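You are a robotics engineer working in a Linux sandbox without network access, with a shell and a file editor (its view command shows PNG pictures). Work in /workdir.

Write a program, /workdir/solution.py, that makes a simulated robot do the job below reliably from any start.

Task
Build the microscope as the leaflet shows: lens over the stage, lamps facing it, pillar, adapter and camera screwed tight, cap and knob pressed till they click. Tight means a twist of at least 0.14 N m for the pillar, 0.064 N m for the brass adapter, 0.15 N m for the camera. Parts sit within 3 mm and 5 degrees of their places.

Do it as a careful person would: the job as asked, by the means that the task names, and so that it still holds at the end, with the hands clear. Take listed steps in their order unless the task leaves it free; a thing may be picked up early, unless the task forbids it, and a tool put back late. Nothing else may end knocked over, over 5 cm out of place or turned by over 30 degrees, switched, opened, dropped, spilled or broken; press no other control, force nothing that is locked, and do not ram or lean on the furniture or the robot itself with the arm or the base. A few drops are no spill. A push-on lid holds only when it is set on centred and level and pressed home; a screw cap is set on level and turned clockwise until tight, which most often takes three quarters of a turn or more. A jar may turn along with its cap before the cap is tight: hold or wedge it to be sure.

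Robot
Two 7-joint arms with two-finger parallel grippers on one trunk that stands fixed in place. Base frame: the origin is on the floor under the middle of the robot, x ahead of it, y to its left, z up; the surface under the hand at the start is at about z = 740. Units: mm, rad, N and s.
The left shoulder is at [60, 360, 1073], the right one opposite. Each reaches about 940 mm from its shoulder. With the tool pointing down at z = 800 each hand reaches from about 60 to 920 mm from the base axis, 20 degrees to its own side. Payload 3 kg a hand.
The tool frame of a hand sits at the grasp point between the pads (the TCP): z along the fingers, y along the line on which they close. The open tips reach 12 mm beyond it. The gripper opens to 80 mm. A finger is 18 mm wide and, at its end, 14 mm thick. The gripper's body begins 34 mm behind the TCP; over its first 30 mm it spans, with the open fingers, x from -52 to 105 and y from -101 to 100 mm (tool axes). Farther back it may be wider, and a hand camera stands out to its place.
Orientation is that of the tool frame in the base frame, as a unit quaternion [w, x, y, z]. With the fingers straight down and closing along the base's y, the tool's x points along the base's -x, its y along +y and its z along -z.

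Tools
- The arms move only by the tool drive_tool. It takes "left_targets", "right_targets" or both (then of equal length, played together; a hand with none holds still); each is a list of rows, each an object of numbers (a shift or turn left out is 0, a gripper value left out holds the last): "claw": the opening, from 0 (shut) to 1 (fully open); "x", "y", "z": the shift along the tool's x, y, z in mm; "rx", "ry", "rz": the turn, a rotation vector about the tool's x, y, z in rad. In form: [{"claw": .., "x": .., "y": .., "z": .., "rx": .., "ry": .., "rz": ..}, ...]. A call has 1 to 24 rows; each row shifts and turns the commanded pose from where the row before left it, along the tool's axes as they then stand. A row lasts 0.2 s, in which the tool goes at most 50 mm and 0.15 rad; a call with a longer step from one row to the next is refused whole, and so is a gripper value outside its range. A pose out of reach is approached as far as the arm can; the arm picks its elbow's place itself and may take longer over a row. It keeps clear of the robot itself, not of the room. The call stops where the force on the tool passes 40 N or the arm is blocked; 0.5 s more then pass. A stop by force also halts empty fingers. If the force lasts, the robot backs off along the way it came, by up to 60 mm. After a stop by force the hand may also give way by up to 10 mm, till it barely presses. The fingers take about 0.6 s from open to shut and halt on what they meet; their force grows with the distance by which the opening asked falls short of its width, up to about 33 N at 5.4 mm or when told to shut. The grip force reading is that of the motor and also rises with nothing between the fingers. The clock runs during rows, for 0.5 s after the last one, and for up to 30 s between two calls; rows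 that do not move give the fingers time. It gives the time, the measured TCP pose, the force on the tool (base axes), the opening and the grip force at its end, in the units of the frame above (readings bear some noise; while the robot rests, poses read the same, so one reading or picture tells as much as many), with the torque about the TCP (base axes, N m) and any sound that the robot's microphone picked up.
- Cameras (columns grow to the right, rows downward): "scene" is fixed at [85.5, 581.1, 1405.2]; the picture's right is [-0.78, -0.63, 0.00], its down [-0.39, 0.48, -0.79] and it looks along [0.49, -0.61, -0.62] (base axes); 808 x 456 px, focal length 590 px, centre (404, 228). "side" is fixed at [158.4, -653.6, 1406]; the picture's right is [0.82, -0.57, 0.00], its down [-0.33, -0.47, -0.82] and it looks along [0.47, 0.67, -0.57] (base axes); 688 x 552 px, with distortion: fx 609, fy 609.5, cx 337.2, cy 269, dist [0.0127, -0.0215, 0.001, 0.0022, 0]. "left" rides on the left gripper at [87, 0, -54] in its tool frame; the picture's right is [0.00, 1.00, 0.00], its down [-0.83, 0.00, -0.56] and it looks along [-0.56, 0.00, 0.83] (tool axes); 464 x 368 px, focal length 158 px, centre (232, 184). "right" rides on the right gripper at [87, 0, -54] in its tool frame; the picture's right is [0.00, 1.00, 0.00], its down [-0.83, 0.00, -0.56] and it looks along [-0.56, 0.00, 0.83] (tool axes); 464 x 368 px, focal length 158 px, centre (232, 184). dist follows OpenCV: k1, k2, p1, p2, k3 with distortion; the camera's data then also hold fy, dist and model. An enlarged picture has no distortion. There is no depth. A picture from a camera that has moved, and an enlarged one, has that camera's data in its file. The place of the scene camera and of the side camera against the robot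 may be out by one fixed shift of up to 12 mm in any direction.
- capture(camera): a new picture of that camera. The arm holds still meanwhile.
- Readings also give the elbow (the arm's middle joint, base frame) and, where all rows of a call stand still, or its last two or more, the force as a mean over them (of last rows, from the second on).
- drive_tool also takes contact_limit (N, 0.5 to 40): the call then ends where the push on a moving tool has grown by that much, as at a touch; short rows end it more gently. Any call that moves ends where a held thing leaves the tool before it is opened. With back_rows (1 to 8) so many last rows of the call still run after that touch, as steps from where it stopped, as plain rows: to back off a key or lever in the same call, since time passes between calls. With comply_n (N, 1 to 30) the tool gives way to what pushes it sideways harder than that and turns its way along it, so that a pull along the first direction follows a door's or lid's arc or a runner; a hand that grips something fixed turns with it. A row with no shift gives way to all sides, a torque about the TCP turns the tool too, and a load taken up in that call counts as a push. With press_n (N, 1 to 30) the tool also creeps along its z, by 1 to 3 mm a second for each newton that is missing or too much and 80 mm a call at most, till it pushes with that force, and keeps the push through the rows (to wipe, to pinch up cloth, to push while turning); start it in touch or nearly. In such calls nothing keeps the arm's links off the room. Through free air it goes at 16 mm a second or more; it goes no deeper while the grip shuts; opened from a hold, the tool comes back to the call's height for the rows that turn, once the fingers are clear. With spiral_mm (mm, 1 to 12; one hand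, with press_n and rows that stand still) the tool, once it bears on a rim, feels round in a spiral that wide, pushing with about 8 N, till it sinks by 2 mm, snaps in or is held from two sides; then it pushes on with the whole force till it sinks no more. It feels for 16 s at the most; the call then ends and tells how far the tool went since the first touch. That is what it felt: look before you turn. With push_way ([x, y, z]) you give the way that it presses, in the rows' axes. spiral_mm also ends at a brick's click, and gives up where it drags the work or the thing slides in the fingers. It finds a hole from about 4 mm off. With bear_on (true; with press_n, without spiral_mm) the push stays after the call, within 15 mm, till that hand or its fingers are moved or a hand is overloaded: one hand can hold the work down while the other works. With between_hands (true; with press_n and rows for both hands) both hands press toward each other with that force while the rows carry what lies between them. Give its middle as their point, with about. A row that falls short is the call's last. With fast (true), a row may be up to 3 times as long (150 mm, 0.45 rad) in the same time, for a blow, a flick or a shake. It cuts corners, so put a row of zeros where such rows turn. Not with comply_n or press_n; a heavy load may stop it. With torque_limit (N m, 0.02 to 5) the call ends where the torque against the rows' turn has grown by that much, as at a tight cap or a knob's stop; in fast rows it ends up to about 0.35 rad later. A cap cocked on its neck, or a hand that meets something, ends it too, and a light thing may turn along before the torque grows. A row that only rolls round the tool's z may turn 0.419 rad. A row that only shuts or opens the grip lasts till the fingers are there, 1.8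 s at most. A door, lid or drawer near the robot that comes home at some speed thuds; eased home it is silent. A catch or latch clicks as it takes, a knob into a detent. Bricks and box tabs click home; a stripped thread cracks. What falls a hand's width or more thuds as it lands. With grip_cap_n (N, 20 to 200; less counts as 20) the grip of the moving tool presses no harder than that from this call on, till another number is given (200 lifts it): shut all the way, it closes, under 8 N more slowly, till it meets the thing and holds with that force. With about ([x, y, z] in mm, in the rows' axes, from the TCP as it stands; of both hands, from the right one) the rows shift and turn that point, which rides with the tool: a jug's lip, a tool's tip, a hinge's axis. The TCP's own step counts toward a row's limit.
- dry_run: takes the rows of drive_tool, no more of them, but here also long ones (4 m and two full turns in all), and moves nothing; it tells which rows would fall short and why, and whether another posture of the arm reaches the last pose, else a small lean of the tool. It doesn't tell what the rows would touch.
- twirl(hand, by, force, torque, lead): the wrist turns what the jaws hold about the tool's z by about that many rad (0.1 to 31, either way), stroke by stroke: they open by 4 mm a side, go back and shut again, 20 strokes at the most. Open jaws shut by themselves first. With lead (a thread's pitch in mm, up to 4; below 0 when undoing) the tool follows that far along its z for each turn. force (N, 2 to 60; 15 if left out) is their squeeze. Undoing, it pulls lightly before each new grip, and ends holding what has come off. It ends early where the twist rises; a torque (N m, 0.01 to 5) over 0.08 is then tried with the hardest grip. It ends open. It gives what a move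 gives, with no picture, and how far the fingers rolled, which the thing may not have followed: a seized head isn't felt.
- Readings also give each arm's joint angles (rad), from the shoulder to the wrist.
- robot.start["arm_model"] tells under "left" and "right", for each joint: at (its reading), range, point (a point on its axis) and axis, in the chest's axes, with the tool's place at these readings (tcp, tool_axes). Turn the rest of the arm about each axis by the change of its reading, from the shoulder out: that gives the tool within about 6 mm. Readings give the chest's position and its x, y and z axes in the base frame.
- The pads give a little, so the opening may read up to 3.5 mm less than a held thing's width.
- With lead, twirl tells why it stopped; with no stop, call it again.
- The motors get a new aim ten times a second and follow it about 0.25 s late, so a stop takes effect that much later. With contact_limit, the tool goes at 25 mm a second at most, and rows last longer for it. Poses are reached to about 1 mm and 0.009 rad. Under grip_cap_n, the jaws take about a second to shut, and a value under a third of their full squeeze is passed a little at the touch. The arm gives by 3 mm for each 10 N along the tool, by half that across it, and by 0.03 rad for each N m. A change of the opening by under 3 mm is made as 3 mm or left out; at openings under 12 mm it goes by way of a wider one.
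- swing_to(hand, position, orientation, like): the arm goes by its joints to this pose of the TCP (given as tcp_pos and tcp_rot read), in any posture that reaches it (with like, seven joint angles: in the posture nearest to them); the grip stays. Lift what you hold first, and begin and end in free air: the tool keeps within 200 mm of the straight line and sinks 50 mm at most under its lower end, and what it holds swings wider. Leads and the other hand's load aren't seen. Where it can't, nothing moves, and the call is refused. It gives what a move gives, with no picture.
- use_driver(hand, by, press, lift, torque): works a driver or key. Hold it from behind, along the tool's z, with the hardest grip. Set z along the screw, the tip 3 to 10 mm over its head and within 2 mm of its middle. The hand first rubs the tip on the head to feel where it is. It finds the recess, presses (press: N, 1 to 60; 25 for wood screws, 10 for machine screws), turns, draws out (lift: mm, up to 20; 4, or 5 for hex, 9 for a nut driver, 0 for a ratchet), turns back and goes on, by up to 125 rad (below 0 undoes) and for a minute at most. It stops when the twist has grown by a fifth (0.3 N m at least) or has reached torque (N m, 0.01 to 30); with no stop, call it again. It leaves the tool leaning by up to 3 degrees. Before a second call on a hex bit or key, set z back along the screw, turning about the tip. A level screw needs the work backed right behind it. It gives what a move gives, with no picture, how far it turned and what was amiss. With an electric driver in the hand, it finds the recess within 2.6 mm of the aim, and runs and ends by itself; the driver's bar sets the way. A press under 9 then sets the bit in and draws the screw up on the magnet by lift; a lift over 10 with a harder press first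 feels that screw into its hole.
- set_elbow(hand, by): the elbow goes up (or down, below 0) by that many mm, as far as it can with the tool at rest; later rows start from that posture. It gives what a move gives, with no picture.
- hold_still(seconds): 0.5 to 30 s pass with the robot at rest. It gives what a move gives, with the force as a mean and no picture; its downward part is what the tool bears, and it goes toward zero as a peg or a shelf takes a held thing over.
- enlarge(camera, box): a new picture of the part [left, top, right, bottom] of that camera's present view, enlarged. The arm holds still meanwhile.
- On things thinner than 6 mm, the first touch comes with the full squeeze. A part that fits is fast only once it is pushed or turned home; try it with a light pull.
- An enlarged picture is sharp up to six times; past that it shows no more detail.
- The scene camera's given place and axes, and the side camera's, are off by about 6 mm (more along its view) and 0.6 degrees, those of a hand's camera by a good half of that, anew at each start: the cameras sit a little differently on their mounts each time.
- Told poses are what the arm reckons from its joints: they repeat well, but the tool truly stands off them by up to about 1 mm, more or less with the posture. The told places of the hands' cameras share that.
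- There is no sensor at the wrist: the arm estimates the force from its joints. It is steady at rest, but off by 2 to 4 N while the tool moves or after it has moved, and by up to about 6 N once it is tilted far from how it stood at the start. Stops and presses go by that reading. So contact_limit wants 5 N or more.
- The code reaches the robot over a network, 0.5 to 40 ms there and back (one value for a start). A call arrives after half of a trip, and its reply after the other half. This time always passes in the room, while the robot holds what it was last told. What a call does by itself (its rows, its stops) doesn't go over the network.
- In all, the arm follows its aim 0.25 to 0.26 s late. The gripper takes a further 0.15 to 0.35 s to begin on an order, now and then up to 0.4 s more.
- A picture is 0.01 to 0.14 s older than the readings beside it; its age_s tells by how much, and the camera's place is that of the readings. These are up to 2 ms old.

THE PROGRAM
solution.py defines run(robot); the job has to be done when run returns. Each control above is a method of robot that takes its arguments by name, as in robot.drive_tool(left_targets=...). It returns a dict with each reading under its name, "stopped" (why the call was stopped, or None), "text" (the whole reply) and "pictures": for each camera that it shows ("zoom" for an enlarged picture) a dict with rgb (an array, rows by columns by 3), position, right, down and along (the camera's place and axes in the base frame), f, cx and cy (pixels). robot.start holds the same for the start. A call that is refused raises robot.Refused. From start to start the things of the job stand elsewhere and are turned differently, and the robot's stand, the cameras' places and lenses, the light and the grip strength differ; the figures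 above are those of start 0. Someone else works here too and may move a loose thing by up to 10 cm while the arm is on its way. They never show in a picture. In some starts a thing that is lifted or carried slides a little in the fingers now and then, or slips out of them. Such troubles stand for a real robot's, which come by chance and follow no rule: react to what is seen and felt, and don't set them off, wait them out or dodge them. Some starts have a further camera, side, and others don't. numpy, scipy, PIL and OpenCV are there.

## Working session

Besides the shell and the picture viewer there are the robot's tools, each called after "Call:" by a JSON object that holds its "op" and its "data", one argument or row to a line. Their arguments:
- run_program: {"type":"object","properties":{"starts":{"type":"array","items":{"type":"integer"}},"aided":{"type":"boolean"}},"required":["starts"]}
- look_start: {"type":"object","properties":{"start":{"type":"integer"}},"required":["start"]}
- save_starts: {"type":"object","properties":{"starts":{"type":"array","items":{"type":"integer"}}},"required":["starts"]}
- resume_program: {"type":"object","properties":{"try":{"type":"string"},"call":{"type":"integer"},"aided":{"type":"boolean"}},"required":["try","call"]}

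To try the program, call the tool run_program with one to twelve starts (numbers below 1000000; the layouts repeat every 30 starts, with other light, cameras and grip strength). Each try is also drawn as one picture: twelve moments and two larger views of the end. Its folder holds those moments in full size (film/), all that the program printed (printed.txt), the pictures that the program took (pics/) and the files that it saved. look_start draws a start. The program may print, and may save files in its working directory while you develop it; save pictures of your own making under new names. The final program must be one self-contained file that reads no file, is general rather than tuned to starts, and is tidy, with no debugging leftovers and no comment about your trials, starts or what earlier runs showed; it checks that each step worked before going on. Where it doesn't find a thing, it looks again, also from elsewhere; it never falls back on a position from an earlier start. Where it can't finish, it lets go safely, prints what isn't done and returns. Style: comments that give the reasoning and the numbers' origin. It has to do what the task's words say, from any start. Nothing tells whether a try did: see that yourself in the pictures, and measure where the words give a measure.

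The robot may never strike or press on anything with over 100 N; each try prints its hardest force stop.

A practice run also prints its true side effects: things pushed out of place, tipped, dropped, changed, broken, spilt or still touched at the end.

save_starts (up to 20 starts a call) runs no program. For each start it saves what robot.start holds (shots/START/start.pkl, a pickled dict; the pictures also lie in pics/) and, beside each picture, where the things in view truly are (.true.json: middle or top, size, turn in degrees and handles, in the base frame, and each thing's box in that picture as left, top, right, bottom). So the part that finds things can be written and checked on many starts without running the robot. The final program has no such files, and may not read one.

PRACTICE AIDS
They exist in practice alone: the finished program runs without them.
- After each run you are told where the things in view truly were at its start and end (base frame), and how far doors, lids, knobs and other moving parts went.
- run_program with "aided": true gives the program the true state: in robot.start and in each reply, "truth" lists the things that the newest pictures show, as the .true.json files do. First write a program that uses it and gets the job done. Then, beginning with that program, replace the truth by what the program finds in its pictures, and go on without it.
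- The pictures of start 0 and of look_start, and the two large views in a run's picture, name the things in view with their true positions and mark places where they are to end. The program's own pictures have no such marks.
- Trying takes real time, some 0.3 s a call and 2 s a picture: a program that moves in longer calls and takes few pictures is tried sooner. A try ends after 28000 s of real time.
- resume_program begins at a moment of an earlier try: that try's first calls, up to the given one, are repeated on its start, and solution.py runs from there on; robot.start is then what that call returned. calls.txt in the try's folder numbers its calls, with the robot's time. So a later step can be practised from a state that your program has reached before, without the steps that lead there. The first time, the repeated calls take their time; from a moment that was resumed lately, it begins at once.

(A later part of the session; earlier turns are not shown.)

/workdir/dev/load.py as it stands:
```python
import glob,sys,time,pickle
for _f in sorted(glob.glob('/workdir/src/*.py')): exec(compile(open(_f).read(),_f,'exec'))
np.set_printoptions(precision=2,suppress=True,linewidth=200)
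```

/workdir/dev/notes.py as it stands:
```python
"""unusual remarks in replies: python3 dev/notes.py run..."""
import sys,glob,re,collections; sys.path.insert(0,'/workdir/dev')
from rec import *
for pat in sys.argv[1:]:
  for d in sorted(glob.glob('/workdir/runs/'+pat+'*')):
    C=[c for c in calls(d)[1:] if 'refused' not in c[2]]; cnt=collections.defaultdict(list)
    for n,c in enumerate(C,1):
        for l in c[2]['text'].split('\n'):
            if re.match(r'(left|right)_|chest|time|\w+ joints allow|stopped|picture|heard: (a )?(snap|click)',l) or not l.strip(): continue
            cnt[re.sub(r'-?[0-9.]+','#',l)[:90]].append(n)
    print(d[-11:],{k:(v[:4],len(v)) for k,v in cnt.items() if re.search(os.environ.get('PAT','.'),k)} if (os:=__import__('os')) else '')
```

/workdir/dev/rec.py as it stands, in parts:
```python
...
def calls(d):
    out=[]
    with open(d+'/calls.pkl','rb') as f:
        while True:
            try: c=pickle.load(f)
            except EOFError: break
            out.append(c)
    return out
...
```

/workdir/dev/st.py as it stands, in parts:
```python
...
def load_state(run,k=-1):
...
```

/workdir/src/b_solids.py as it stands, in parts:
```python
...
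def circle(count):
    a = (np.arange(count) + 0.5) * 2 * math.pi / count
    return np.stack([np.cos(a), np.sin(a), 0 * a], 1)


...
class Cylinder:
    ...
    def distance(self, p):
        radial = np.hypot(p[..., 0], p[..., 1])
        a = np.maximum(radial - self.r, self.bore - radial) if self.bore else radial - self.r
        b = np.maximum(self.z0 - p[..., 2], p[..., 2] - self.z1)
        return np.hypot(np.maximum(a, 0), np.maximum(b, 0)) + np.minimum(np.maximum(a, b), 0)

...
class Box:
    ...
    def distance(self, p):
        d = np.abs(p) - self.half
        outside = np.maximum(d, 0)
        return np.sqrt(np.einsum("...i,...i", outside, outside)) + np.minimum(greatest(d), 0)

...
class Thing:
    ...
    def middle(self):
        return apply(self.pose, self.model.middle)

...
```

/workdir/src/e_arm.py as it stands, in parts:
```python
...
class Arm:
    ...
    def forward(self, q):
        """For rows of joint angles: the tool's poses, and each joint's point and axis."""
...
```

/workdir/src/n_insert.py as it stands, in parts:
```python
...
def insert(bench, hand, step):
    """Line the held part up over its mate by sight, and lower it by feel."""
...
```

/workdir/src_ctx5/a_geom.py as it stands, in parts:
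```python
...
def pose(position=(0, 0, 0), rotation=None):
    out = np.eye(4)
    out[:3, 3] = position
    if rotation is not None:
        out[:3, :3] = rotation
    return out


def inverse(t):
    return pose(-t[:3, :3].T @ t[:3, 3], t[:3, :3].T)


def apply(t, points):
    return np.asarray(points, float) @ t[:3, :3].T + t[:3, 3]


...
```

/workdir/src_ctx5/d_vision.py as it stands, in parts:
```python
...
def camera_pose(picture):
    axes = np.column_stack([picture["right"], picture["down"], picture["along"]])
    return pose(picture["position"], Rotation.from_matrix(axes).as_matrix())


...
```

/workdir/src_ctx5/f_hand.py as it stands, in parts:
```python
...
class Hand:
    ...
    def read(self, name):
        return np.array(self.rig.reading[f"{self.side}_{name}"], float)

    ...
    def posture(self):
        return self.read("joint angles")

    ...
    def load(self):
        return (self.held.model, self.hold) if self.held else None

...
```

```bash
cd /workdir && cat src/l_steps.py src/m_fetch.py src/n_insert.py src/o_run.py
```

```text
# ----------------------------------------------------------------------------
# The leaflet's steps
# ----------------------------------------------------------------------------

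RIDERS = (FOCUS_ARM, LENS, ADAPTER, CAMERA)  # the focus arm swings freely about the pillar, and these with it
SLIDES = {SLEEVE: (0, 10, 20, 30), LAMP: (0, 3, 6)}  # heights over the seat at which these may be left to slide home


class Step:
    """A part and its seat in the frame of its mate. Entry is the height over the seat at which the two first meet.

    Click is the force that presses the part home. A thread is (length, turns, push, twist): the part is turned with
    that push till the twist has grown by that much."""

    def __init__(self, part, mate, seat, entry, click=None, thread=None):
        self.part, self.mate, self.offset, self.entry, self.click, self.thread = part, mate, seat, entry, click, thread
        self.free = part.model.round or bool(thread)  # it may sit at any yaw
        self.fast = False  # it has clicked or come tight

    @property
    def seat(self):
        return self.mate.pose @ self.offset

    def seat_near(self, at):
        """The seat, turned to the yaw of the given pose if that is free."""
        seat = self.seat
        return pose(seat[:3, 3], shortest_turn(at[:3, 2], seat[:3, 2]) @ at[:3, :3]) if self.free else seat

    def places(self, grip):
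        """Options for docks at the seat. On the focus arm the pads close across the arm, so that they centre it."""
        model, seat = self.part.model, self.seat
        yaws = range(0, 360, 15) if self.free else [0]
        if self.free and model in RIDERS:
            yaws = 90 - heading(grip.tool[:3, 1]) / DEG + np.array([0, 180])
        return [(seat @ pose(height * Z, turn(Z * yaw * DEG)), grip, 0.4 * i)
                for yaw in yaws for i, height in enumerate(SLIDES.get(model, [0])) if grip.builds]

    def misfit(self):
        """How the part lies to its seat: off the axis, above it, and the angle. The focus arm's swing is left out."""
        model, seat = self.part.model, self.seat
        off = max((inverse(seat) @ twin for twin in twins(model, self.part.pose)), key=lambda t: t[2, 2])
        angle = angle_between(off[:3, 2], Z) if self.free or model is FOCUS_ARM else pose_gap(np.eye(4), off)[1]
        shift = apply(off, model.middle * Z) - model.middle * Z
        return math.hypot(shift[0], shift[1]), shift[2], angle

    def engaged(self):
        """Whether the part is on its mate, if perhaps not home."""
        aside, above, angle = self.misfit()
        return aside < 3 + self.part.model.radius * angle / 2 and -3 < above < min(self.entry - 2, 30) and angle < 8 * DEG


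def leaflet_steps(bench):
    """The leaflet's order. The seats follow from the parts' sizes, the threads' turns from their length and pitch.

    The lens turns in its ring unless it is pushed down, by 0.011 N m for each newton: 27 N hold it against
    0.3 N m, twice what the camera needs, and beyond that it slips, which spares the threads."""
    foot, part = bench.foot, {p.name: p for p in bench.parts}
    lamps = sorted((p for p in bench.parts if p.model is LAMP), key=lambda p: 0 if p.pose is None else -p.middle[1])
    pillar = part["pillar"]
    return [Step(part["disc"], foot, pose(-4.7 * Z), 4.7),
            *[Step(lamp, foot, pose((0, side * SOCKET_Y, 1.5), turn(-side * 90 * DEG * Z)), 13.5)
              for lamp, side in zip(lamps, (1, -1))],
            Step(part["knob"], foot, pose((*SHAFT, 2)), 9, click=18),
            Step(pillar, foot, pose((PILLAR_X, 0, 4)), 11.6, thread=(6, 4, 8, 0.3)),
            Step(part["sleeve"], pillar, np.eye(4), 178),
            Step(part["focus arm"], pillar, pose(70 * Z), 108),
            Step(part["cap"], pillar, pose(170 * Z), 8, click=20),
            Step(part["lens"], part["focus arm"], pose((-PILLAR_X, 0, RING_TOP - 55)), 55),
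            Step(part["adapter"], part["lens"], pose(67 * Z), 6, thread=(2, 3, 27, 0.22)),
            Step(part["camera"], part["adapter"], pose(30 * Z), 6, thread=(2, 3, 27, 0.22))]
# ----------------------------------------------------------------------------
# Getting a part into a grip from which it can be built in
# ----------------------------------------------------------------------------

def pick_up(bench, part, dock):
    dock.hand.other.park()
    take(bench, part, dock)
    lift(dock.hand)
    check_hold(bench, dock.hand)
    return dock.hand


def fetch(bench, step):
    """Take the part with a grip from which it can be built in: at once if it lies well, else after standing it
    upright on the board, else by passing it to the other hand. If there is no room for any of these, it is first
    lifted or dragged to a freer place. Gives the hand that has it."""
    part, model = step.part, step.part.model

    @functools.lru_cache(maxsize=None)
    def builds(hand, grip):
        return grip.builds and any(find_dock(hand, part, at, grip) for at, _, _ in step.places(grip)
                                   if (at @ grip.tool)[2, 2] < -math.cos(STEEPEST))

    def at_once(hand, at):
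        return next(pick_ups(hand, part, at, functools.partial(builds, hand)), None)

    def by_standing(hand):
        spots = (spot for spot in free_spots(bench, part)[:40] if at_once(hand, spot) or at_once(hand.other, spot))
        picks = pick_ups(hand, part, part.pose, lambda grip: abs(grip.tilt) <= 60)
        picks = list({dock.grip: dock for dock in list(itertools.islice(picks, 8))[::-1]}.values())[::-1]
        for spot in itertools.islice(spots, 8 if picks else 0):
            for dock in picks:
                if next(docks(hand, part, [(at, dock.grip, 0) for at, _ in spun(model, spot)]), None):
                    return dock, spun(model, spot)

    @functools.lru_cache(maxsize=None)
    def partners(hand, tilt, grip):
        """The best grips for the other hand to take over with, tilted that far at most."""
        if grip.width == LENGTHWISE.get(model):
            return []
        spins = [pose(rotation=turn(Z * yaw * DEG)) for yaw in (range(0, 360, 90) if step.free else [0])]
        owns = sorted((g for g in grips(model) if g.builds and abs(g.tilt) <= tilt), key=lambda g: g.cost + abs(g.tilt) / 60)
        found = ((spin, own) for own in owns for spin in spins
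                 if fits_beside(grip, Grip(spin @ own.tool, own.width)) and builds(hand.other, own))
        return list(itertools.islice(found, 3))

    def by_passing(tilt, hand):
        picks = pick_ups(hand, part, part.pose, functools.partial(partners, hand, tilt), steepest=35 * DEG)
        for dock in itertools.islice(picks, 5):
            for spin, own in partners(hand, tilt, dock.grip):
                if meeting := find_meeting(bench, hand, part, dock.grip, Grip(spin @ own.tool, own.width)):
                    meeting[1].at, meeting[1].grip = meeting[1].at @ spin, own
                    return dock, meeting

    def first(way):
        return next(filter(None, map(way, nearer_hands(bench.rig, part.middle))), None)

    for _ in range(5):
        if dock := first(lambda hand: at_once(hand, part.pose)):
            return pick_up(bench, part, dock)
        if model is not LAMP and (plan := first(by_standing)):  # a lamp would have to balance on its plug
            put_down(pick_up(bench, part, plan[0]), plan[1])
        elif plan := first(functools.partial(by_passing, 0)) or first(functools.partial(by_passing, 90)):
            hand = pick_up(bench, part, plan[0])
            hand_over(bench, *plan[1])
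            return hand.other
        elif dock := first(lambda hand: next(pick_ups(hand, part, part.pose, steepest=60 * DEG), None)):
            lay_aside(bench, pick_up(bench, part, dock))
        elif plan := find_drag(bench, part):
            drag(bench, part, *plan)
        else:
            break
        locate(bench, part)
    raise Trouble(f"there is no way to take the {part.name}")


def regrip(bench, step):
    """Take a part that is on its mate already, to press or turn it home."""
    for hand in nearer_hands(bench.rig, step.part.middle):
        for dock in pick_ups(hand, step.part, step.part.pose, lambda grip: grip.builds, lift=False):
            hand.other.park()
            take(bench, step.part, dock)
            return hand
    raise Trouble(f"there is no way to take the {step.part.name} where it sits")
# ----------------------------------------------------------------------------
# Putting a part in, pressing it and screwing it tight
# ----------------------------------------------------------------------------

HOVER = 14.0  # how far over its mate a part is held while both are measured
GIVE = 0.4    # mm by which arm, pads and microscope give for each newton of push
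SHORT = 20 * DEG  # a stroke that ends sooner has met the twist at once


def insert(bench, hand, step):
    """Line the held part up over its mate by sight, and lower it by feel."""
    part, over = step.part, pose((step.entry + HOVER) * Z)
    for _ in range(4):
        dock = carry(hand, step.places(hand.dock.grip))
        if check_hold(bench, hand):
            continue
        depth = step.thread[0] if step.thread else (inverse(step.seat) @ dock.at)[2, 3]
        hand.move(step.seat_near(dock.at) @ over @ inverse(hand.hold))
        if step.thread:  # begin with a long stroke, so that the thread has caught before the fingers open
            hand.follow(arc(hand, part.pose, stroke_ends(hand, dock.at)[1]))
        for _ in range(3):
            if slid := check_hold(bench, hand):
                break
            bench.refit(step.mate, [snap(hand, apply(step.seat, circle(8) * 15 + step.entry * Z), 35)])
            seat = step.seat_near(part.pose)
            error, _ = pose_gap(part.pose, seat @ over)
            hand.move(seat @ over @ inverse(hand.hold))
            if error < 3:
                break
        if not slid and lower(hand, step, seat, depth):
            return
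        hand.back_off()
    raise Trouble(f"the {part.name} does not go in")


def lower(hand, step, seat, depth):
    """Lower the part till it is that high over its seat, or till it clicks. Where it bears on a rim, feel for the
    hole. Gives whether it got there."""
    axis, clicks = seat[:3, 2], hand.rig.clicks

    def there():
        step.fast |= bool(step.click) and hand.rig.clicks > clicks
        off = (inverse(seat) @ step.part.pose)[:3, 3]
        return step.fast if step.click else -3 < off[2] - depth < 2 and math.hypot(off[0], off[1]) < 5

    for force in (step.click or TOUCH) + np.array([0, 5, 0]):
        # Aim a little too deep, so that the touch ends the move, unless the fingers would meet something there.
        drop = (inverse(seat) @ hand.aim @ hand.hold)[2, 3] - depth + (0 if step.part.model in SLIDES else 2.5)
        hand.move(shifted(hand.aim, -axis * drop), step=4, contact_limit=TOUCH)
        if there():
            break
        if not hand.drive([{}] * 3, hand.pose, press_n=float(force), spiral_mm=4,
                          push_way=(-axis @ hand.aim[:3, :3]).tolist()):
            # With no stop the robot goes on aiming as deep as it pressed.
            hand.move(shifted(hand.aim, axis * GIVE * force), linger=2)
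            hand.aim = hand.pose
        if there():
            break
    return there()


def arc(hand, frame, angle, advance=0.0):
    """The tool's path as it turns about a frame's z (anticlockwise) and sinks along it."""
    count = max(1, math.ceil(abs(angle) / ROW_TURN))
    return [frame @ pose(-Z * advance * share, turn(Z * angle * share)) @ inverse(frame) @ hand.aim
            for share in np.arange(1, count + 1) / count]


def turning_opening(hand):
    """The camera's corners need the full opening to pass between the fingers."""
    return hand.dock.grip.width + 10 if hand.held.model.round else FULL_OPENING


def stroke_ends(hand, at):
    """How far the hand is to turn about the part's axis, clockwise (below 0) and back. On the focus arm the pads
    have to open and shut more across the arm than along it, or they would send it swinging."""
    things, grip, model, ends = hand.rig.known(but=[hand.held]), hand.dock.grip, hand.held.model, []
    facing = wrap(heading((at @ grip.tool)[:3, 1]) - math.pi / 2, math.pi) if model in RIDERS else 0
    for way in (-1, 1):
        span = (45 if model in RIDERS else 90) * DEG - way * facing
        angles, q = way * np.linspace(0, max(span, 0), 10), hand.posture
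        tools = [at @ pose(rotation=turn(Z * angle)) @ grip.tool for angle in angles]
        room = np.minimum(*[hand.room(tools, things, width) for width in (turning_opening(hand), grip.width)])
        ends.append(0.0)
        for angle, tool, gap in zip(angles, tools, room):
            q = hand.arm.follow(q, [tool]) if gap > 3 else None
            if q is None or hand.arm_room(q, things)[0] < 5 or not hand.arm.low[6] + 0.1 < q[0, 6] < hand.arm.high[6] - 0.1:
                break
            q, ends[-1] = q[0], angle
    return ends


def push(hand, axis, force):
    """Press along the axis by position. Press_n would leave the robot's aim at a depth that it doesn't tell."""
    hand.move(hand.aim, linger=2)
    unloaded = hand.read("mean force") @ axis
    for _ in range(4):
        missing = force - (hand.read("mean force") @ axis - unloaded)
        if missing < 3:
            break
        hand.move(shifted(hand.aim, -axis * GIVE * min(missing, 18)), linger=3)


def screw(hand, step):
    """Turn the part on, stroke by stroke. The torque reading is rough, so the part counts as tight only when strokes
    stop at once against the twist several times in a row; more times if that comes earlier than its height let on."""
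    part, grip, opening = step.part, hand.dock.grip, turning_opening(hand)
    length, turns, force, twist = step.thread
    frame = step.seat_near(part.pose)
    axis, pitch = frame[:3, 2], length / turns / (2 * math.pi)
    needed = np.clip((part.pose - frame)[:3, 3] @ axis, 0, length) / pitch
    frame[:3, 3] = part.pose[:3, 3]
    low, high = stroke_ends(hand, frame)
    if high - low < 2 * SHORT:
        raise Trouble(f"there is no room to turn the {part.name}")
    held, yaw, turned, stops = inverse(frame) @ hand.pose, 0.0, 0.0, 0
    while stops < (3 if turned > needed - math.pi else 6):
        if turned > (turns + 3) * 2 * math.pi:
            raise Trouble(f"the {part.name} does not come tight")
        if yaw - low < SHORT:
            back = high - yaw if part.model.round else math.pi / 2  # the pads need the camera's faces
            hand.release(opening)
            hand.follow(arc(hand, frame, back))
            yaw, held = yaw + back, grip.tool
            hand.move(frame @ pose(-pitch * min(turned, needed) * Z, turn(Z * yaw)) @ held)
            hand.shut_on(grip.width)
            hand.held, hand.hold = part, inverse(held)
            if not -4.5 < hand.width - grip.width < 3:
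                raise Trouble(f"the fingers missed the {part.name}")
        stop = None
        with contextlib.suppress(Bump):  # the push and the jolt of a stroke may add up to the robot's limit
            if stops or turned > needed - 1.0:
                push(hand, axis, force)
            else:
                hand.move(shifted(hand.aim, -axis * GIVE * 5))
            stop = hand.follow(arc(hand, frame, low - yaw, pitch * (yaw - low)), torque_limit=twist)
        now = inverse(frame) @ hand.pose @ inverse(held)
        done = wrap(yaw - heading(now[:3, 0]) - 2) + 2
        if stop is not None:
            stops = stops + 1 if stop and done < SHORT else int(bool(stop))
        yaw, turned = yaw - done, turned + max(done, 0.1)
        # A push bends the arm aside by some millimetres, and the focus arm swings along: back onto the axis.
        hand.move(frame @ pose(now[2, 3] * Z, turn(Z * yaw)) @ held, linger=1)
    step.fast = True
# ----------------------------------------------------------------------------
# The job
# ----------------------------------------------------------------------------

TRIES = 7


def swing_of(bench):
    """The focus arm, and the angle about the pillar by which its ring is off the stage."""
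    arm = next(part for part in bench.parts if part.model is FOCUS_ARM)
    ring = apply(inverse(bench.foot.pose) @ arm.pose, (-PILLAR_X, 0, RING_TOP))
    return arm, math.atan2(-ring[1], PILLAR_X - ring[0])


def carry_riders(bench, part, motion):
    for rider in {*bench.fixed, part}:
        if rider.model in RIDERS and not any(hand.held is rider for hand in bench.rig.hands):
            rider.pose = motion @ rider.pose


def centre_lens(bench, hand):
    """Swing the focus arm over the stage by the part that is still in the fingers. The lens turns easily in its ring,
    so the pads are first brought square to the arm, to cage it as they open."""
    part, (arm, angle) = hand.held, swing_of(bench)
    if part is not arm:
        hand.follow(arc(hand, part.pose, -wrap(heading(hand.pose[:3, 1]) - heading(arm.pose[:3, 1]), math.pi)))
    if abs(angle) * PILLAR_X > 1:
        before = hand.pose
        hand.move(pose(arm.pose[:3, 3], turn(-angle * Z)) @ shifted(before, -arm.pose[:3, 3]), step=2, linger=2)
        carry_riders(bench, part, hand.pose @ inverse(before))


def measure_swing(bench, hand, part):
    """Find how far the focus arm has swung while it was worked on; the lamps stop it at about ten degrees."""
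    arm, _ = swing_of(bench)
    views, foot_views = close_ups(hand, arm, also=bench.foot)
    bench.refit(bench.foot, foot_views)
    before = arm.pose
    guesses = [before @ pose(rotation=turn(Z * angle * DEG)) for angle in range(-15, 16, 3)]
    share = bench.best_fit(arm, guesses, views, (1.5, 1.5, 1, 0.015, 0.015, 0.02))
    motion, arm.pose = arm.pose @ inverse(before), before
    if share > SURE:
        carry_riders(bench, part, motion)


def inspect(bench, hand, step):
    """Look at the part on its mate from two sides. The task allows 3 mm and 5 degrees."""
    part, model = step.part, step.part.model
    if model in RIDERS:
        measure_swing(bench, hand, part)
    views, mate_views = close_ups(hand, part, also=step.mate)
    bench.refit(step.mate, mate_views)
    share = bench.best_fit(part, [part.pose, step.seat_near(part.pose)], views,
                           np.repeat([2, min(0.05, 2 / model.radius)], 3))
    aside, above, angle = step.misfit()
    print(f"{part.name}: {aside:.1f} mm aside, {above:.1f} mm above, {angle / DEG:.1f} degrees off its seat ({share:.2f})")
    if share < SURE or aside > 2.5 or abs(above) > 2.5 or angle > 4.5 * DEG:
        raise Trouble(f"the {part.name} is not in its place")
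    if model in RIDERS and abs(swing_of(bench)[1]) * PILLAR_X > (1.8 if model is CAMERA else 5):
        raise Trouble("the lens is not over the stage")
    if model.round:  # its yaw doesn't show, so it takes its seat's; only the lens has play enough to lean
        lean = shortest_turn(step.seat[:3, 2], part.pose[:3, 2]) if model is LENS else np.eye(3)
        part.pose = pose(part.middle, lean @ step.seat[:3, :3]) @ pose(-model.middle)


def build_in(bench, step):
    part = step.part
    locate(bench, part)
    part.likely = [step.seat]
    again = step.engaged()
    if again:
        hand = regrip(bench, step)
    else:
        step.fast, hand = False, fetch(bench, step)
        insert(bench, hand, step)
    try:
        if step.thread and not step.fast:
            screw(hand, step)
        elif again and not step.fast and not lower(hand, step, step.seat_near(part.pose), 0):
            raise Trouble(f"the {part.name} does not go home")
        if part.model in RIDERS:
            centre_lens(bench, hand)
    finally:
        let_go(hand)
    if part.model in SLIDES:
        part.pose = step.seat_near(part.pose)
    inspect(bench, hand, step)
    part.margin = 1.0
    bench.fixed.append(part)


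def free_hands(bench, step):
    """After trouble: leave a part that is on its mate there, and put any other down."""
    for hand in bench.rig.hands:
        if hand.held and step.engaged():
            let_go(hand)
        elif hand.held:
            lay_aside(bench, hand)


def persist(work, tidy):
    """Try the work till it goes without trouble. Gives whether it did."""
    for attempt in range(TRIES):
        try:
            tidy()
            work(attempt)
            return True
        except Trouble as trouble:
            print(f"Trouble: {trouble}.")
    return False


def run(robot):
    rig = Rig(robot)
    bench = Bench(rig)
    if not persist(lambda attempt: explore(bench, attempt), lambda: None):
        print("Not done: the kit was not found, and nothing was built.")
        return
    steps = leaflet_steps(bench)
    while steps and persist(lambda _: build_in(bench, steps[0]), lambda: free_hands(bench, steps[0])):
        steps.pop(0)
    persist(lambda _: [hand.park() for hand in rig.hands], lambda: steps and free_hands(bench, steps[0]))
    print("Not done: " + ", ".join(step.part.name for step in steps) + "." if steps else "The microscope is built.")
```

```bash
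cd /workdir && cat dev/st.py | head -70; cat dev/wrap.py; cat dev/ed.py; ls runs/032_start82 runs/032_start82/film start0/pics
```

```text
"""offline: rebuild a bench from a saved state.  rig,B,steps=load_state('030_start32',k)"""
import sys; sys.path.insert(0,'/workdir/dev'); exec(open('/workdir/dev/load.py').read())
from rec import *
from mont import mont
import collections
def desc(k): t=k.at@k.grip.tool; return '%s tilt%d z%.0f lean%.0f yaw%.0f o%.0f c%.1f'%(k.hand.side[0],k.grip.tilt,k.grip.tool[2,3],np.degrees(angle_between(t[:3,2],-Z)),np.degrees(heading(t[:3,1]))-90,k.opening-k.grip.width,k.cost)
def load_state(run,k=-1):
    d=glob.glob('/workdir/runs/'+run)[0]; fs=sorted(glob.glob(d+'/state_*.pkl')); f=fs[k] if abs(k)<50 else [x for x in fs if int(x[-8:-4])<=k][-1]; st=pickle.load(open(f,'rb'))
    with open(d+'/calls.pkl','rb') as h: rig=Rig(Fake(pickle.load(h)[2]))
    B=Bench(rig)
    for t,(n,p,m,a,fx) in zip(B.fixed[:4]+B.parts,st['things']):
        t.pose,t.margin,t.astray=p,m,a
        if fx and t not in B.fixed: B.fixed.append(t)
    for h,(m,c,l,w) in zip(rig.hands,st['hands']): h.mount,h.cast=m,c
    steps=leaflet_steps(B)
    for s,i in zip(steps,st['order']): s.part=B.parts[i]
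    return rig,B,steps
def views(run,rig,lo,hi):
    C=[c for c in calls(glob.glob('/workdir/runs/'+run)[0])[1:] if 'refused' not in c[2]]; out=[]
    for n,(name,a,r) in enumerate(C[:hi],1):
        rig.reading.update(r)
        if n>=lo and name in('enlarge','capture'):
            v=View(list(pics(r)['pictures'].values())[0],rig.hands[a['camera']=='right']); v.n=n; out.append(v)
    return out
def overlay(v,things,scenery=(),gamma=0.7,col=(255,0,255),im=None):
    if im is None: im=np.ascontiguousarray((255*(v.rgb/255.)**gamma).astype('u1'))
    for t in things:
        for q in v.project(v.edges_near(t,list(scenery),1)[0])[0]: cv2.circle(im,(int(q[0]*16),int(q[1]*16)),12,col,-1,cv2.LINE_AA,4)
    return im
def why(hand,part,at,grip,lift=True):
    tool=at@grip.tool; things=hand.rig.known(but=[part]); o=min(80,grip.width+8)
    for tag,w in(('room',o),('shut',grip.width)):
        r={t.name:hand.room([tool],[t],w)[0] for t in things}; n=min(r,key=r.get)
        if r[n]<LEAST_ROOM: return '%s %s %.1f'%(tag,n.replace(' ','_'),r[n])
    qs=hand.arm.solve([tool])[0]
    if not qs: return 'ik'
    r={t.name:hand.arm_room(qs[:1],[t])[0] for t in things}; n=min(r,key=r.get)
    if r[n]<0: return 'arm %s %.0f'%(n,r[n])
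    wp=things+[Thing('',part.model,at)]
    if not(hand.way_out(tool,qs[0],-tool[:3,2],wp,o) or hand.way_out(tool,qs[0],Z,wp,o)): return 'empty'
    if not hand.way_out(tool,qs[0],Z,things,grip.width,(part.model,inverse(grip.tool))): return 'loaded'
    return 'ok'
def whys(hand,part,sel=lambda g:True):
    return dict(collections.Counter(' '.join(why(hand,part,t,g).split()[:2]) for t in twins(part.model,part.pose) for g in grips(part.model) if sel(g) and (t@g.tool)[2,2]<-math.cos(STEEPEST)))
"""development wrapper: logs and records a run of the program in src"""
import sys; sys.path.insert(0,'/workdir/dev')
exec(open('/workdir/dev/load.py').read())
from rec import Rec
import traceback
_run=run; G=globals(); S={}
def desc(k): t=k.at@k.grip.tool; return '%s tilt%d z%.0f lean%.0f yaw%.0f o%.0f c%.1f'%(k.hand.side[0],k.grip.tilt,k.grip.tool[2,3],np.degrees(angle_between(t[:3,2],-Z)),np.degrees(heading(t[:3,1]))-90,k.opening-k.grip.width,k.cost)
def show(a):
    if isinstance(a,Dock): return desc(a)
    if isinstance(a,Step): a=a.part
    if isinstance(a,Thing): return a.name+(' None' if a.pose is None else ' %s t%.0f'%(a.middle.round(1),np.degrees(angle_between(a.pose[:3,2],Z))))
    if isinstance(a,Hand): return a.side[0]
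    if isinstance(a,(bool,int,float,np.bool_,np.floating)): return '%.2f'%a
    return ''
def traced(name,after=False):
    f=G[name]
    def g(*a,**k):
        if not after: S['R'].log(name,*filter(None,map(show,a)))
        r=f(*a,**k)
        if after: S['R'].log(name,*filter(None,map(show,a)),'->',show(r))
        return r
    G[name]=g
for n in 'take put_down hand_over insert screw regrip search lay_aside centre_lens drag'.split():
    if n in G: traced(n)
for n in 'locate lower'.split(): traced(n,True)
def delta(a,b,m):
    return '%s %s'%((apply(b,m.middle)-apply(a,m.middle)).round(1),np.degrees(turn_vector(b[:3,:3]@a[:3,:3].T)).round(1))
def moved(name,pick):
    f=G[name]
    def g(*a,**k):
        t=pick(a); p=t.pose; r=f(*a,**k); S['R'].log('   ~',name,t.name,delta(p,t.pose,t.model),'%.2f'%S.get('share',0)); return r
    G[name]=g
_fit=fit_edges
def fit_edges(*a,**k):
    r=_fit(*a,**k); S['share']=r[0]; return r
moved('glance',lambda a:a[2]); moved('check_hold',lambda a:a[1].held)
_refit=Bench.refit
def refit(B,t,v):
    p=t.pose; _refit(B,t,v); S['R'].log('   ~ refit',t.name,delta(p,t.pose,t.model),'%.2f'%S.get('share',0))
Bench.refit=refit
_order=Hand._order
def order(s,control,aim,**k):
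    try: return _order(s,control,aim,**k)
    finally:
        st=s.rig.reading.get('stopped'); heard=re.search(r'heard:[^\n|]*',s.rig.reading.get('text',''))
        if st or heard or 'press_n' in k: S['R'].log('   !',s.side[0],s.pose[:3,3].round(1),'F',s.read('wrist_force').round(),'w%.1f'%s.width,(st or '')[:70],heard.group(0) if heard else '')
Hand._order=order
_build=build_in
def build_in(bench,step):
    S['bench']=bench
    pickle.dump(state(bench),open('state_%04d.pkl'%S['R'].n,'wb')); S['R'].log('=====',step.part.name,'cpu%.0f'%(time.process_time()-S['R'].cpu)); _build(bench,step)
def state(B):
    return dict(things=[(t.name,t.pose,t.margin,t.astray,t in B.fixed) for t in B.fixed[:4]+B.parts],hands=[(h.mount,h.cast,h.lens,{k:v for k,v in h.wide.items()}) for h in B.rig.hands],arm=B.rig.reading['arm_model'],order=[B.parts.index(s.part) for s in S['steps']])
def restore(B,st):
    for t,(n,p,m,a,f) in zip(B.fixed[:4]+B.parts,st['things']):
        t.pose,t.margin,t.astray=p,m,a
        if f and t not in B.fixed: B.fixed.append(t)
    for h,(m,c,l,w) in zip(B.rig.hands,st['hands']): h.mount,h.cast,h.lens,h.wide=m,c,l,w
_steps=leaflet_steps
def leaflet_steps(B):
    S['steps']=_steps(B); return list(S['steps'])
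def run(robot):
    R=S['R']=Rec(robot); G['print']=R.log
    try: _run(R)
    except Exception: R.log(traceback.format_exc())
    R.log('end cpu%.0f'%(time.process_time()-R.cpu))
def sub(f,a,b):
    f='/workdir/src/'+f; import glob; f=glob.glob(f+'*')[0]; s=open(f).read(); assert s.count(a)==1,(f,s.count(a),a); open(f,'w').write(s.replace(a,b))
def cut(f,a,b,new):
    "replace from a up to (not including) b; b None = end"
    import glob; f=glob.glob('/workdir/src/'+f+'*')[0]; s=open(f).read(); assert s.count(a)==1,(f,s.count(a),a); i=s.index(a); j=len(s) if b is None else s.index(b,i+1); open(f,'w').write(s[:i]+new+s[j:])
runs/032_start82:
calls.pkl
calls.txt
film
film.png
log.txt
pics
printed.txt
solution.py
state_0097.pkl
state_0138.pkl
state_0202.pkl
state_0244.pkl
state_0288.pkl
state_0482.pkl
state_0529.pkl
state_0581.pkl
state_0626.pkl
state_0645.pkl
state_0664.pkl
state_0682.pkl
state_0701.pkl
state_0720.pkl
state_0739.pkl

runs/032_start82/film:
00_0s.png
01_33s.png
02_69s.png
03_108s.png
04_190s.png
05_269s.png
06_420s.png
07_577s.png
08_750s.png
09_881s.png
10_1030s.png
11_1214s.png

start0/pics:
000_left.json
000_left.png
000_right.json
000_right.png
000_scene.json
000_scene.png
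000_side.json
000_side.png
```

View /workdir/start0/pics/000_side.png

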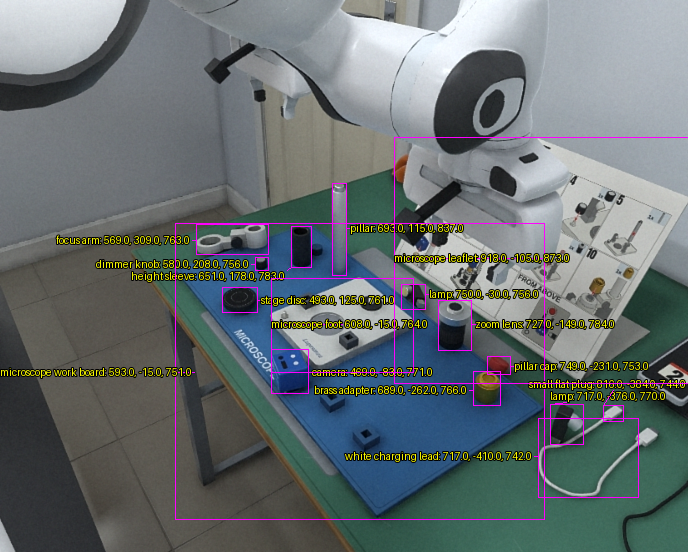

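```bash
cd /workdir && cat > dev/bulge.py <<'EOF'
import sys; sys.path.insert(0,'/workdir/dev'); exec(open('/workdir/dev/load.py').read())
from rec import *
import json, glob, pickle
from PIL import Image
out=[]
for s in sys.argv[1:]:
    st=pickle.load(open(f'/workdir/shots/{s}/start.pkl','rb'))
    class R: start=st
    rig=Rig(R)
    for cam in ('side','scene'):
        if cam not in st['pictures']: continue
        p=st['pictures'][cam]; im=np.ascontiguousarray(p['rgb']).copy()
        im=cv2.copyMakeBorder(im,0,max(0,552-im.shape[0]),0,max(0,808-im.shape[1]),cv2.BORDER_CONSTANT)
        T=inverse(camera_pose(p))
        for h in rig.hands:
            _,pts,ax=h.arm.forward(h.posture[None]); w=pts[0,4]; a=ax[0,5]
            for c,r,col in [(w,60,(255,255,0)),(w+a*75,55,(255,0,0)),(w-a*75,55,(0,0,255)),(pts[0,6],45,(0,255,0))]:
                l=apply(T,c); 
                if l[2]>50: cv2.circle(im,(int(p['f']*l[0]/l[2]+p['cx']),int(p['f']*l[1]/l[2]+p['cy'])),int(p['f']*r/np.linalg.norm(l)),col,1)
        out.append(im)
Image.fromarray(np.hstack(out[:2])).save('/workdir/pics/a.png')
EOF
ls shots | head -40; python3 dev/bulge.py 0
```

```text
0
1
10
11
12
13
14
15
16
17
18
19
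2
20
21
22
23
24
25
26
27
28
29
3
4
5
6
7
8
9
```

View /workdir/pics/a.png

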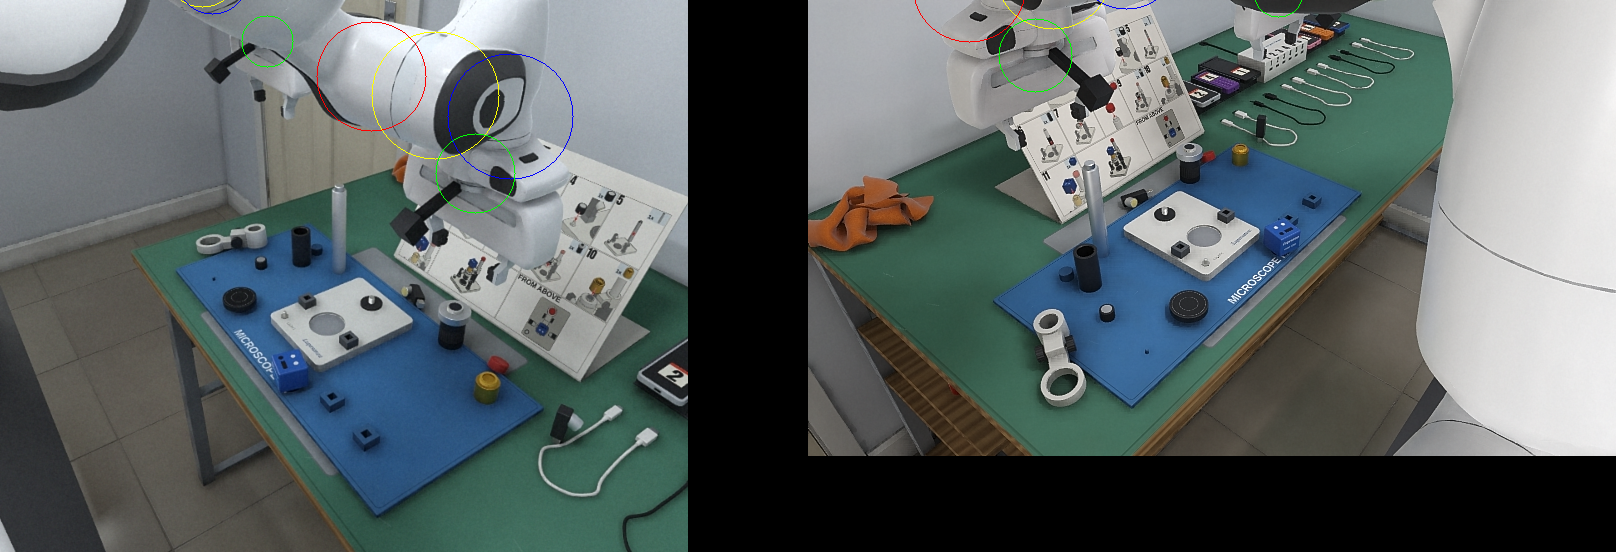

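```bash
cd /workdir && PAT='leant' python3 dev/notes.py 032 | head; sed -n '/===== lens/,$p' runs/032_start82/log.txt | head -20
```

```text
032_start60 {}
032_start64 {}
032_start77 {}
032_start82 {'the left forearm leant on something, up to # N': ([645, 646, 664, 665], 14)}
[626 t875] ===== lens cpu79
[636 t892] locate lens [747.8  81.2 763.4] t84 -> 
[636 t892] take lens [747.8  81.2 763.4] t84 l tilt-120 z59 lean39 yaw-191 o14 c1.4
[643 t920]    ~ glance lens [0.  0.1 0. ] [0. 0. 0.] 0.74
[645 t926] Trouble: the fingers met something on their way to the lens.
[645 t926] ===== lens cpu98
[655 t941] locate lens [748.   81.1 763.5] t84 -> 
[655 t941] take lens [748.   81.1 763.5] t84 l tilt-120 z59 lean38 yaw-191 o14 c1.4
[662 t968]    ~ glance lens [0.  0.1 0. ] [-0. -0.  0.] 0.76
[664 t974] Trouble: the fingers met something on their way to the lens.
[664 t974] ===== lens cpu116
[674 t990] locate lens [748.2  81.5 763.3] t84 -> 
[674 t990] take lens [748.2  81.5 763.3] t84 l tilt-120 z59 lean39 yaw-191 o14 c1.3
[680 t1017]    ~ glance lens [-0.1 -0.3  0.1] [-0.   0.1  0.2] 0.71
[682 t1023] Trouble: the fingers met something on their way to the lens.
[682 t1023] ===== lens cpu134
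[692 t1036] locate lens [748.1  81.1 763.3] t84 -> 
[692 t1036] take lens [748.1  81.1 763.3] t84 l tilt-120 z59 lean38 yaw-191 o14 c1.3
[699 t1063]    ~ glance lens [-0.  0.  0.] [-0. -0.  0.] 0.76
[701 t1069] Trouble: the fingers met something on their way to the lens.
```

```bash
cd /workdir && cat > dev/b82.py <<'EOF'
exec(open('/workdir/dev/st.py').read())
rig,B,steps=load_state('032_start82',626)
C=[c for c in calls('/workdir/runs/032_start82')[1:] if 'refused' not in c[2]]
for n in (643,644,645,646):
    name,a,r=C[n-1]; rig.reading.update(r); h=rig.hands[0]
    _,pts,ax=h.arm.forward(h.posture[None]); w=pts[0,4]; a6=ax[0,5]
    print(n,name,h.posture.round(2),'tcp',h.pose[:3,3].round(),'w',w.round(),'a6',a6.round(2),'elbow',pts[0,3].round(),'a5',ax[0,4].round(2),re.findall(r'[^.\n]*leant[^.\n]*',r['text']))
    for sgn in (1,-1):
        c=np.array([w+sgn*a6*75])
        print('  ',sgn,c.round(),{t.name:round(float(t.distance(c,300)[0])-55) for t in B.fixed if t.distance(c,300)[0]<130})
print(rig.reading['arm_model']['left'])
EOF
python3 dev/b82.py
```

```text
643 enlarge [ 0.   -0.14  0.06  2.46  0.01  0.83  0.05] tcp [522. 332. 992.] w [ 434.  336. 1199.] a6 [ 0.05  1.   -0.  ] elbow [  96.  355. 1398.] a5 [-0.74  0.04  0.68] []
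   1 [[ 438.  411. 1199.]] {}
   -1 [[ 430.  262. 1199.]] {}
644 drive_tool [-0.01  0.78  0.35  1.72 -0.72  0.03 -2.37] tcp [770.  80. 888.] w [617. 203. 998.] a6 [0.7  0.68 0.21] elbow [ 338.  334. 1242.] a5 [-0.55  0.33  0.76] []
   1 [[ 669.  254. 1013.]] {}
   -1 [[564. 152. 982.]] {'cap': 22, 'focus arm': 69, 'pillar': 29}
645 drive_tool [ 0.15  1.02  0.14  1.57 -0.74 -0.14 -2.29] tcp [774.  81. 781.] w [625. 210. 889.] a6 [0.73 0.63 0.27] elbow [ 367.  303. 1169.] a5 [-0.49  0.22  0.84] ['the left forearm leant on something, up to 30 N']
   1 [[680. 257. 909.]] {}
   -1 [[570. 163. 869.]] {'foot': 39, 'board': 66, 'table': 74, 'cap': 47, 'focus arm': -4, 'pillar': 23, 'disc': 56, 'sleeve': 24, 'lamp': -5, 'knob': 60}
646 drive_tool [ 0.    0.78  0.34  1.73 -0.7   0.02 -2.38] tcp [770.  80. 888.] w [615. 201. 998.] a6 [0.69 0.69 0.2 ] elbow [ 338.  332. 1242.] a5 [-0.55  0.33  0.77] ['the left forearm leant on something, up to 31 N']
   1 [[ 668.  253. 1013.]] {}
   -1 [[563. 150. 982.]] {'cap': 21, 'focus arm': 69, 'pillar': 29}
{'at': [0.00209, -0.14539, 0.05864, 2.45673, 0.01134, 0.83043, 0.05271], 'range': [[-2.86234, 2.86234], [-1.72788, 1.72788], [-2.86234, 2.86234], [0.10472, 3.03687], [-2.86234, 2.86234], [-0.57596, 3.12414], [-3.64774, 2.07694]], 'point': [[60.0, 360.0, 0.0], [60.0, 360.0, 0.0], [14.2, 360.1, 312.7], [95.7, 355.1, 324.6], [434.2, 336.4, 126.4], [434.2, 336.4, 126.4], [522.1, 331.8, 19.3]], 'axis': [[0.0, 0.0, -1.0], [0.0021, 1.0, 0.0], [0.1449, -0.0003, -0.9894], [0.0602, 0.9982, 0.0085], [-0.737, 0.0387, 0.6748], [0.0525, 0.9986, 0.0001], [0.0003, -0.0001, 1.0]], 'slides': [False, False, False, False, False, False, False], 'tcp': [522.0, 331.8, -80.7], 'tool_axes': [[-1.0, -0.0002, 0.0003], [-0.0002, 1.0, 0.0001], [-0.0003, 0.0001, -1.0]]}
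```

```bash
cd /workdir && cat > dev/b82.py <<'EOF'
exec(open('/workdir/dev/st.py').read())
from PIL import Image
rig,B,steps=load_state('032_start82',626)
print({t.name:t.middle.round() for t in B.fixed})
print(rig.reading['arm_model']['right']['range'], rig.reading['arm_model']['right']['axis'])
ims=[Image.open(f).convert('RGB') for f in sorted(glob.glob('/workdir/runs/032_start82/film/*.png'))]
print(ims[0].size)
w,h=ims[0].size
M=Image.new('RGB',(3*w*2//3,2*h*2//3))
for i,k in enumerate((3,4,6,7,9,10)): M.paste(ims[k].resize((w*2//3,h*2//3)),((i%3)*w*2//3,(i//3)*h*2//3))
M.save('/workdir/pics/a.png')
EOF
python3 dev/b82.py
```

```text
{'foot': array([559.,  86., 764.]), 'board': array([544.,  85., 752.]), 'table': array([ 680., -252.,  758.]), 'leaflet': array([872.,  86., 875.]), 'cap': array([620.,  86., 944.]), 'focus arm': array([572.,  86., 855.]), 'pillar': array([620.,  86., 858.]), 'disc': array([530.,  86., 766.]), 'sleeve': array([620.,  86., 804.]), 'lamp': array([531., 138., 798.]), 'knob': array([483., 140., 776.])}
[[-2.86234, 2.86234], [-1.72788, 1.72788], [-2.86234, 2.86234], [0.10472, 3.03687], [-2.86234, 2.86234], [-0.57596, 3.12414], [-3.64774, 2.07694]] [[0.0, 0.0, 1.0], [-0.2292, 0.9734, 0.0], [0.0172, 0.0041, 0.9998], [-0.301, 0.9536, 0.0013], [0.8603, 0.2722, -0.4311], [-0.3019, 0.9533, -0.0006], [-0.0007, -0.0008, -1.0]]
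(640, 400)
```

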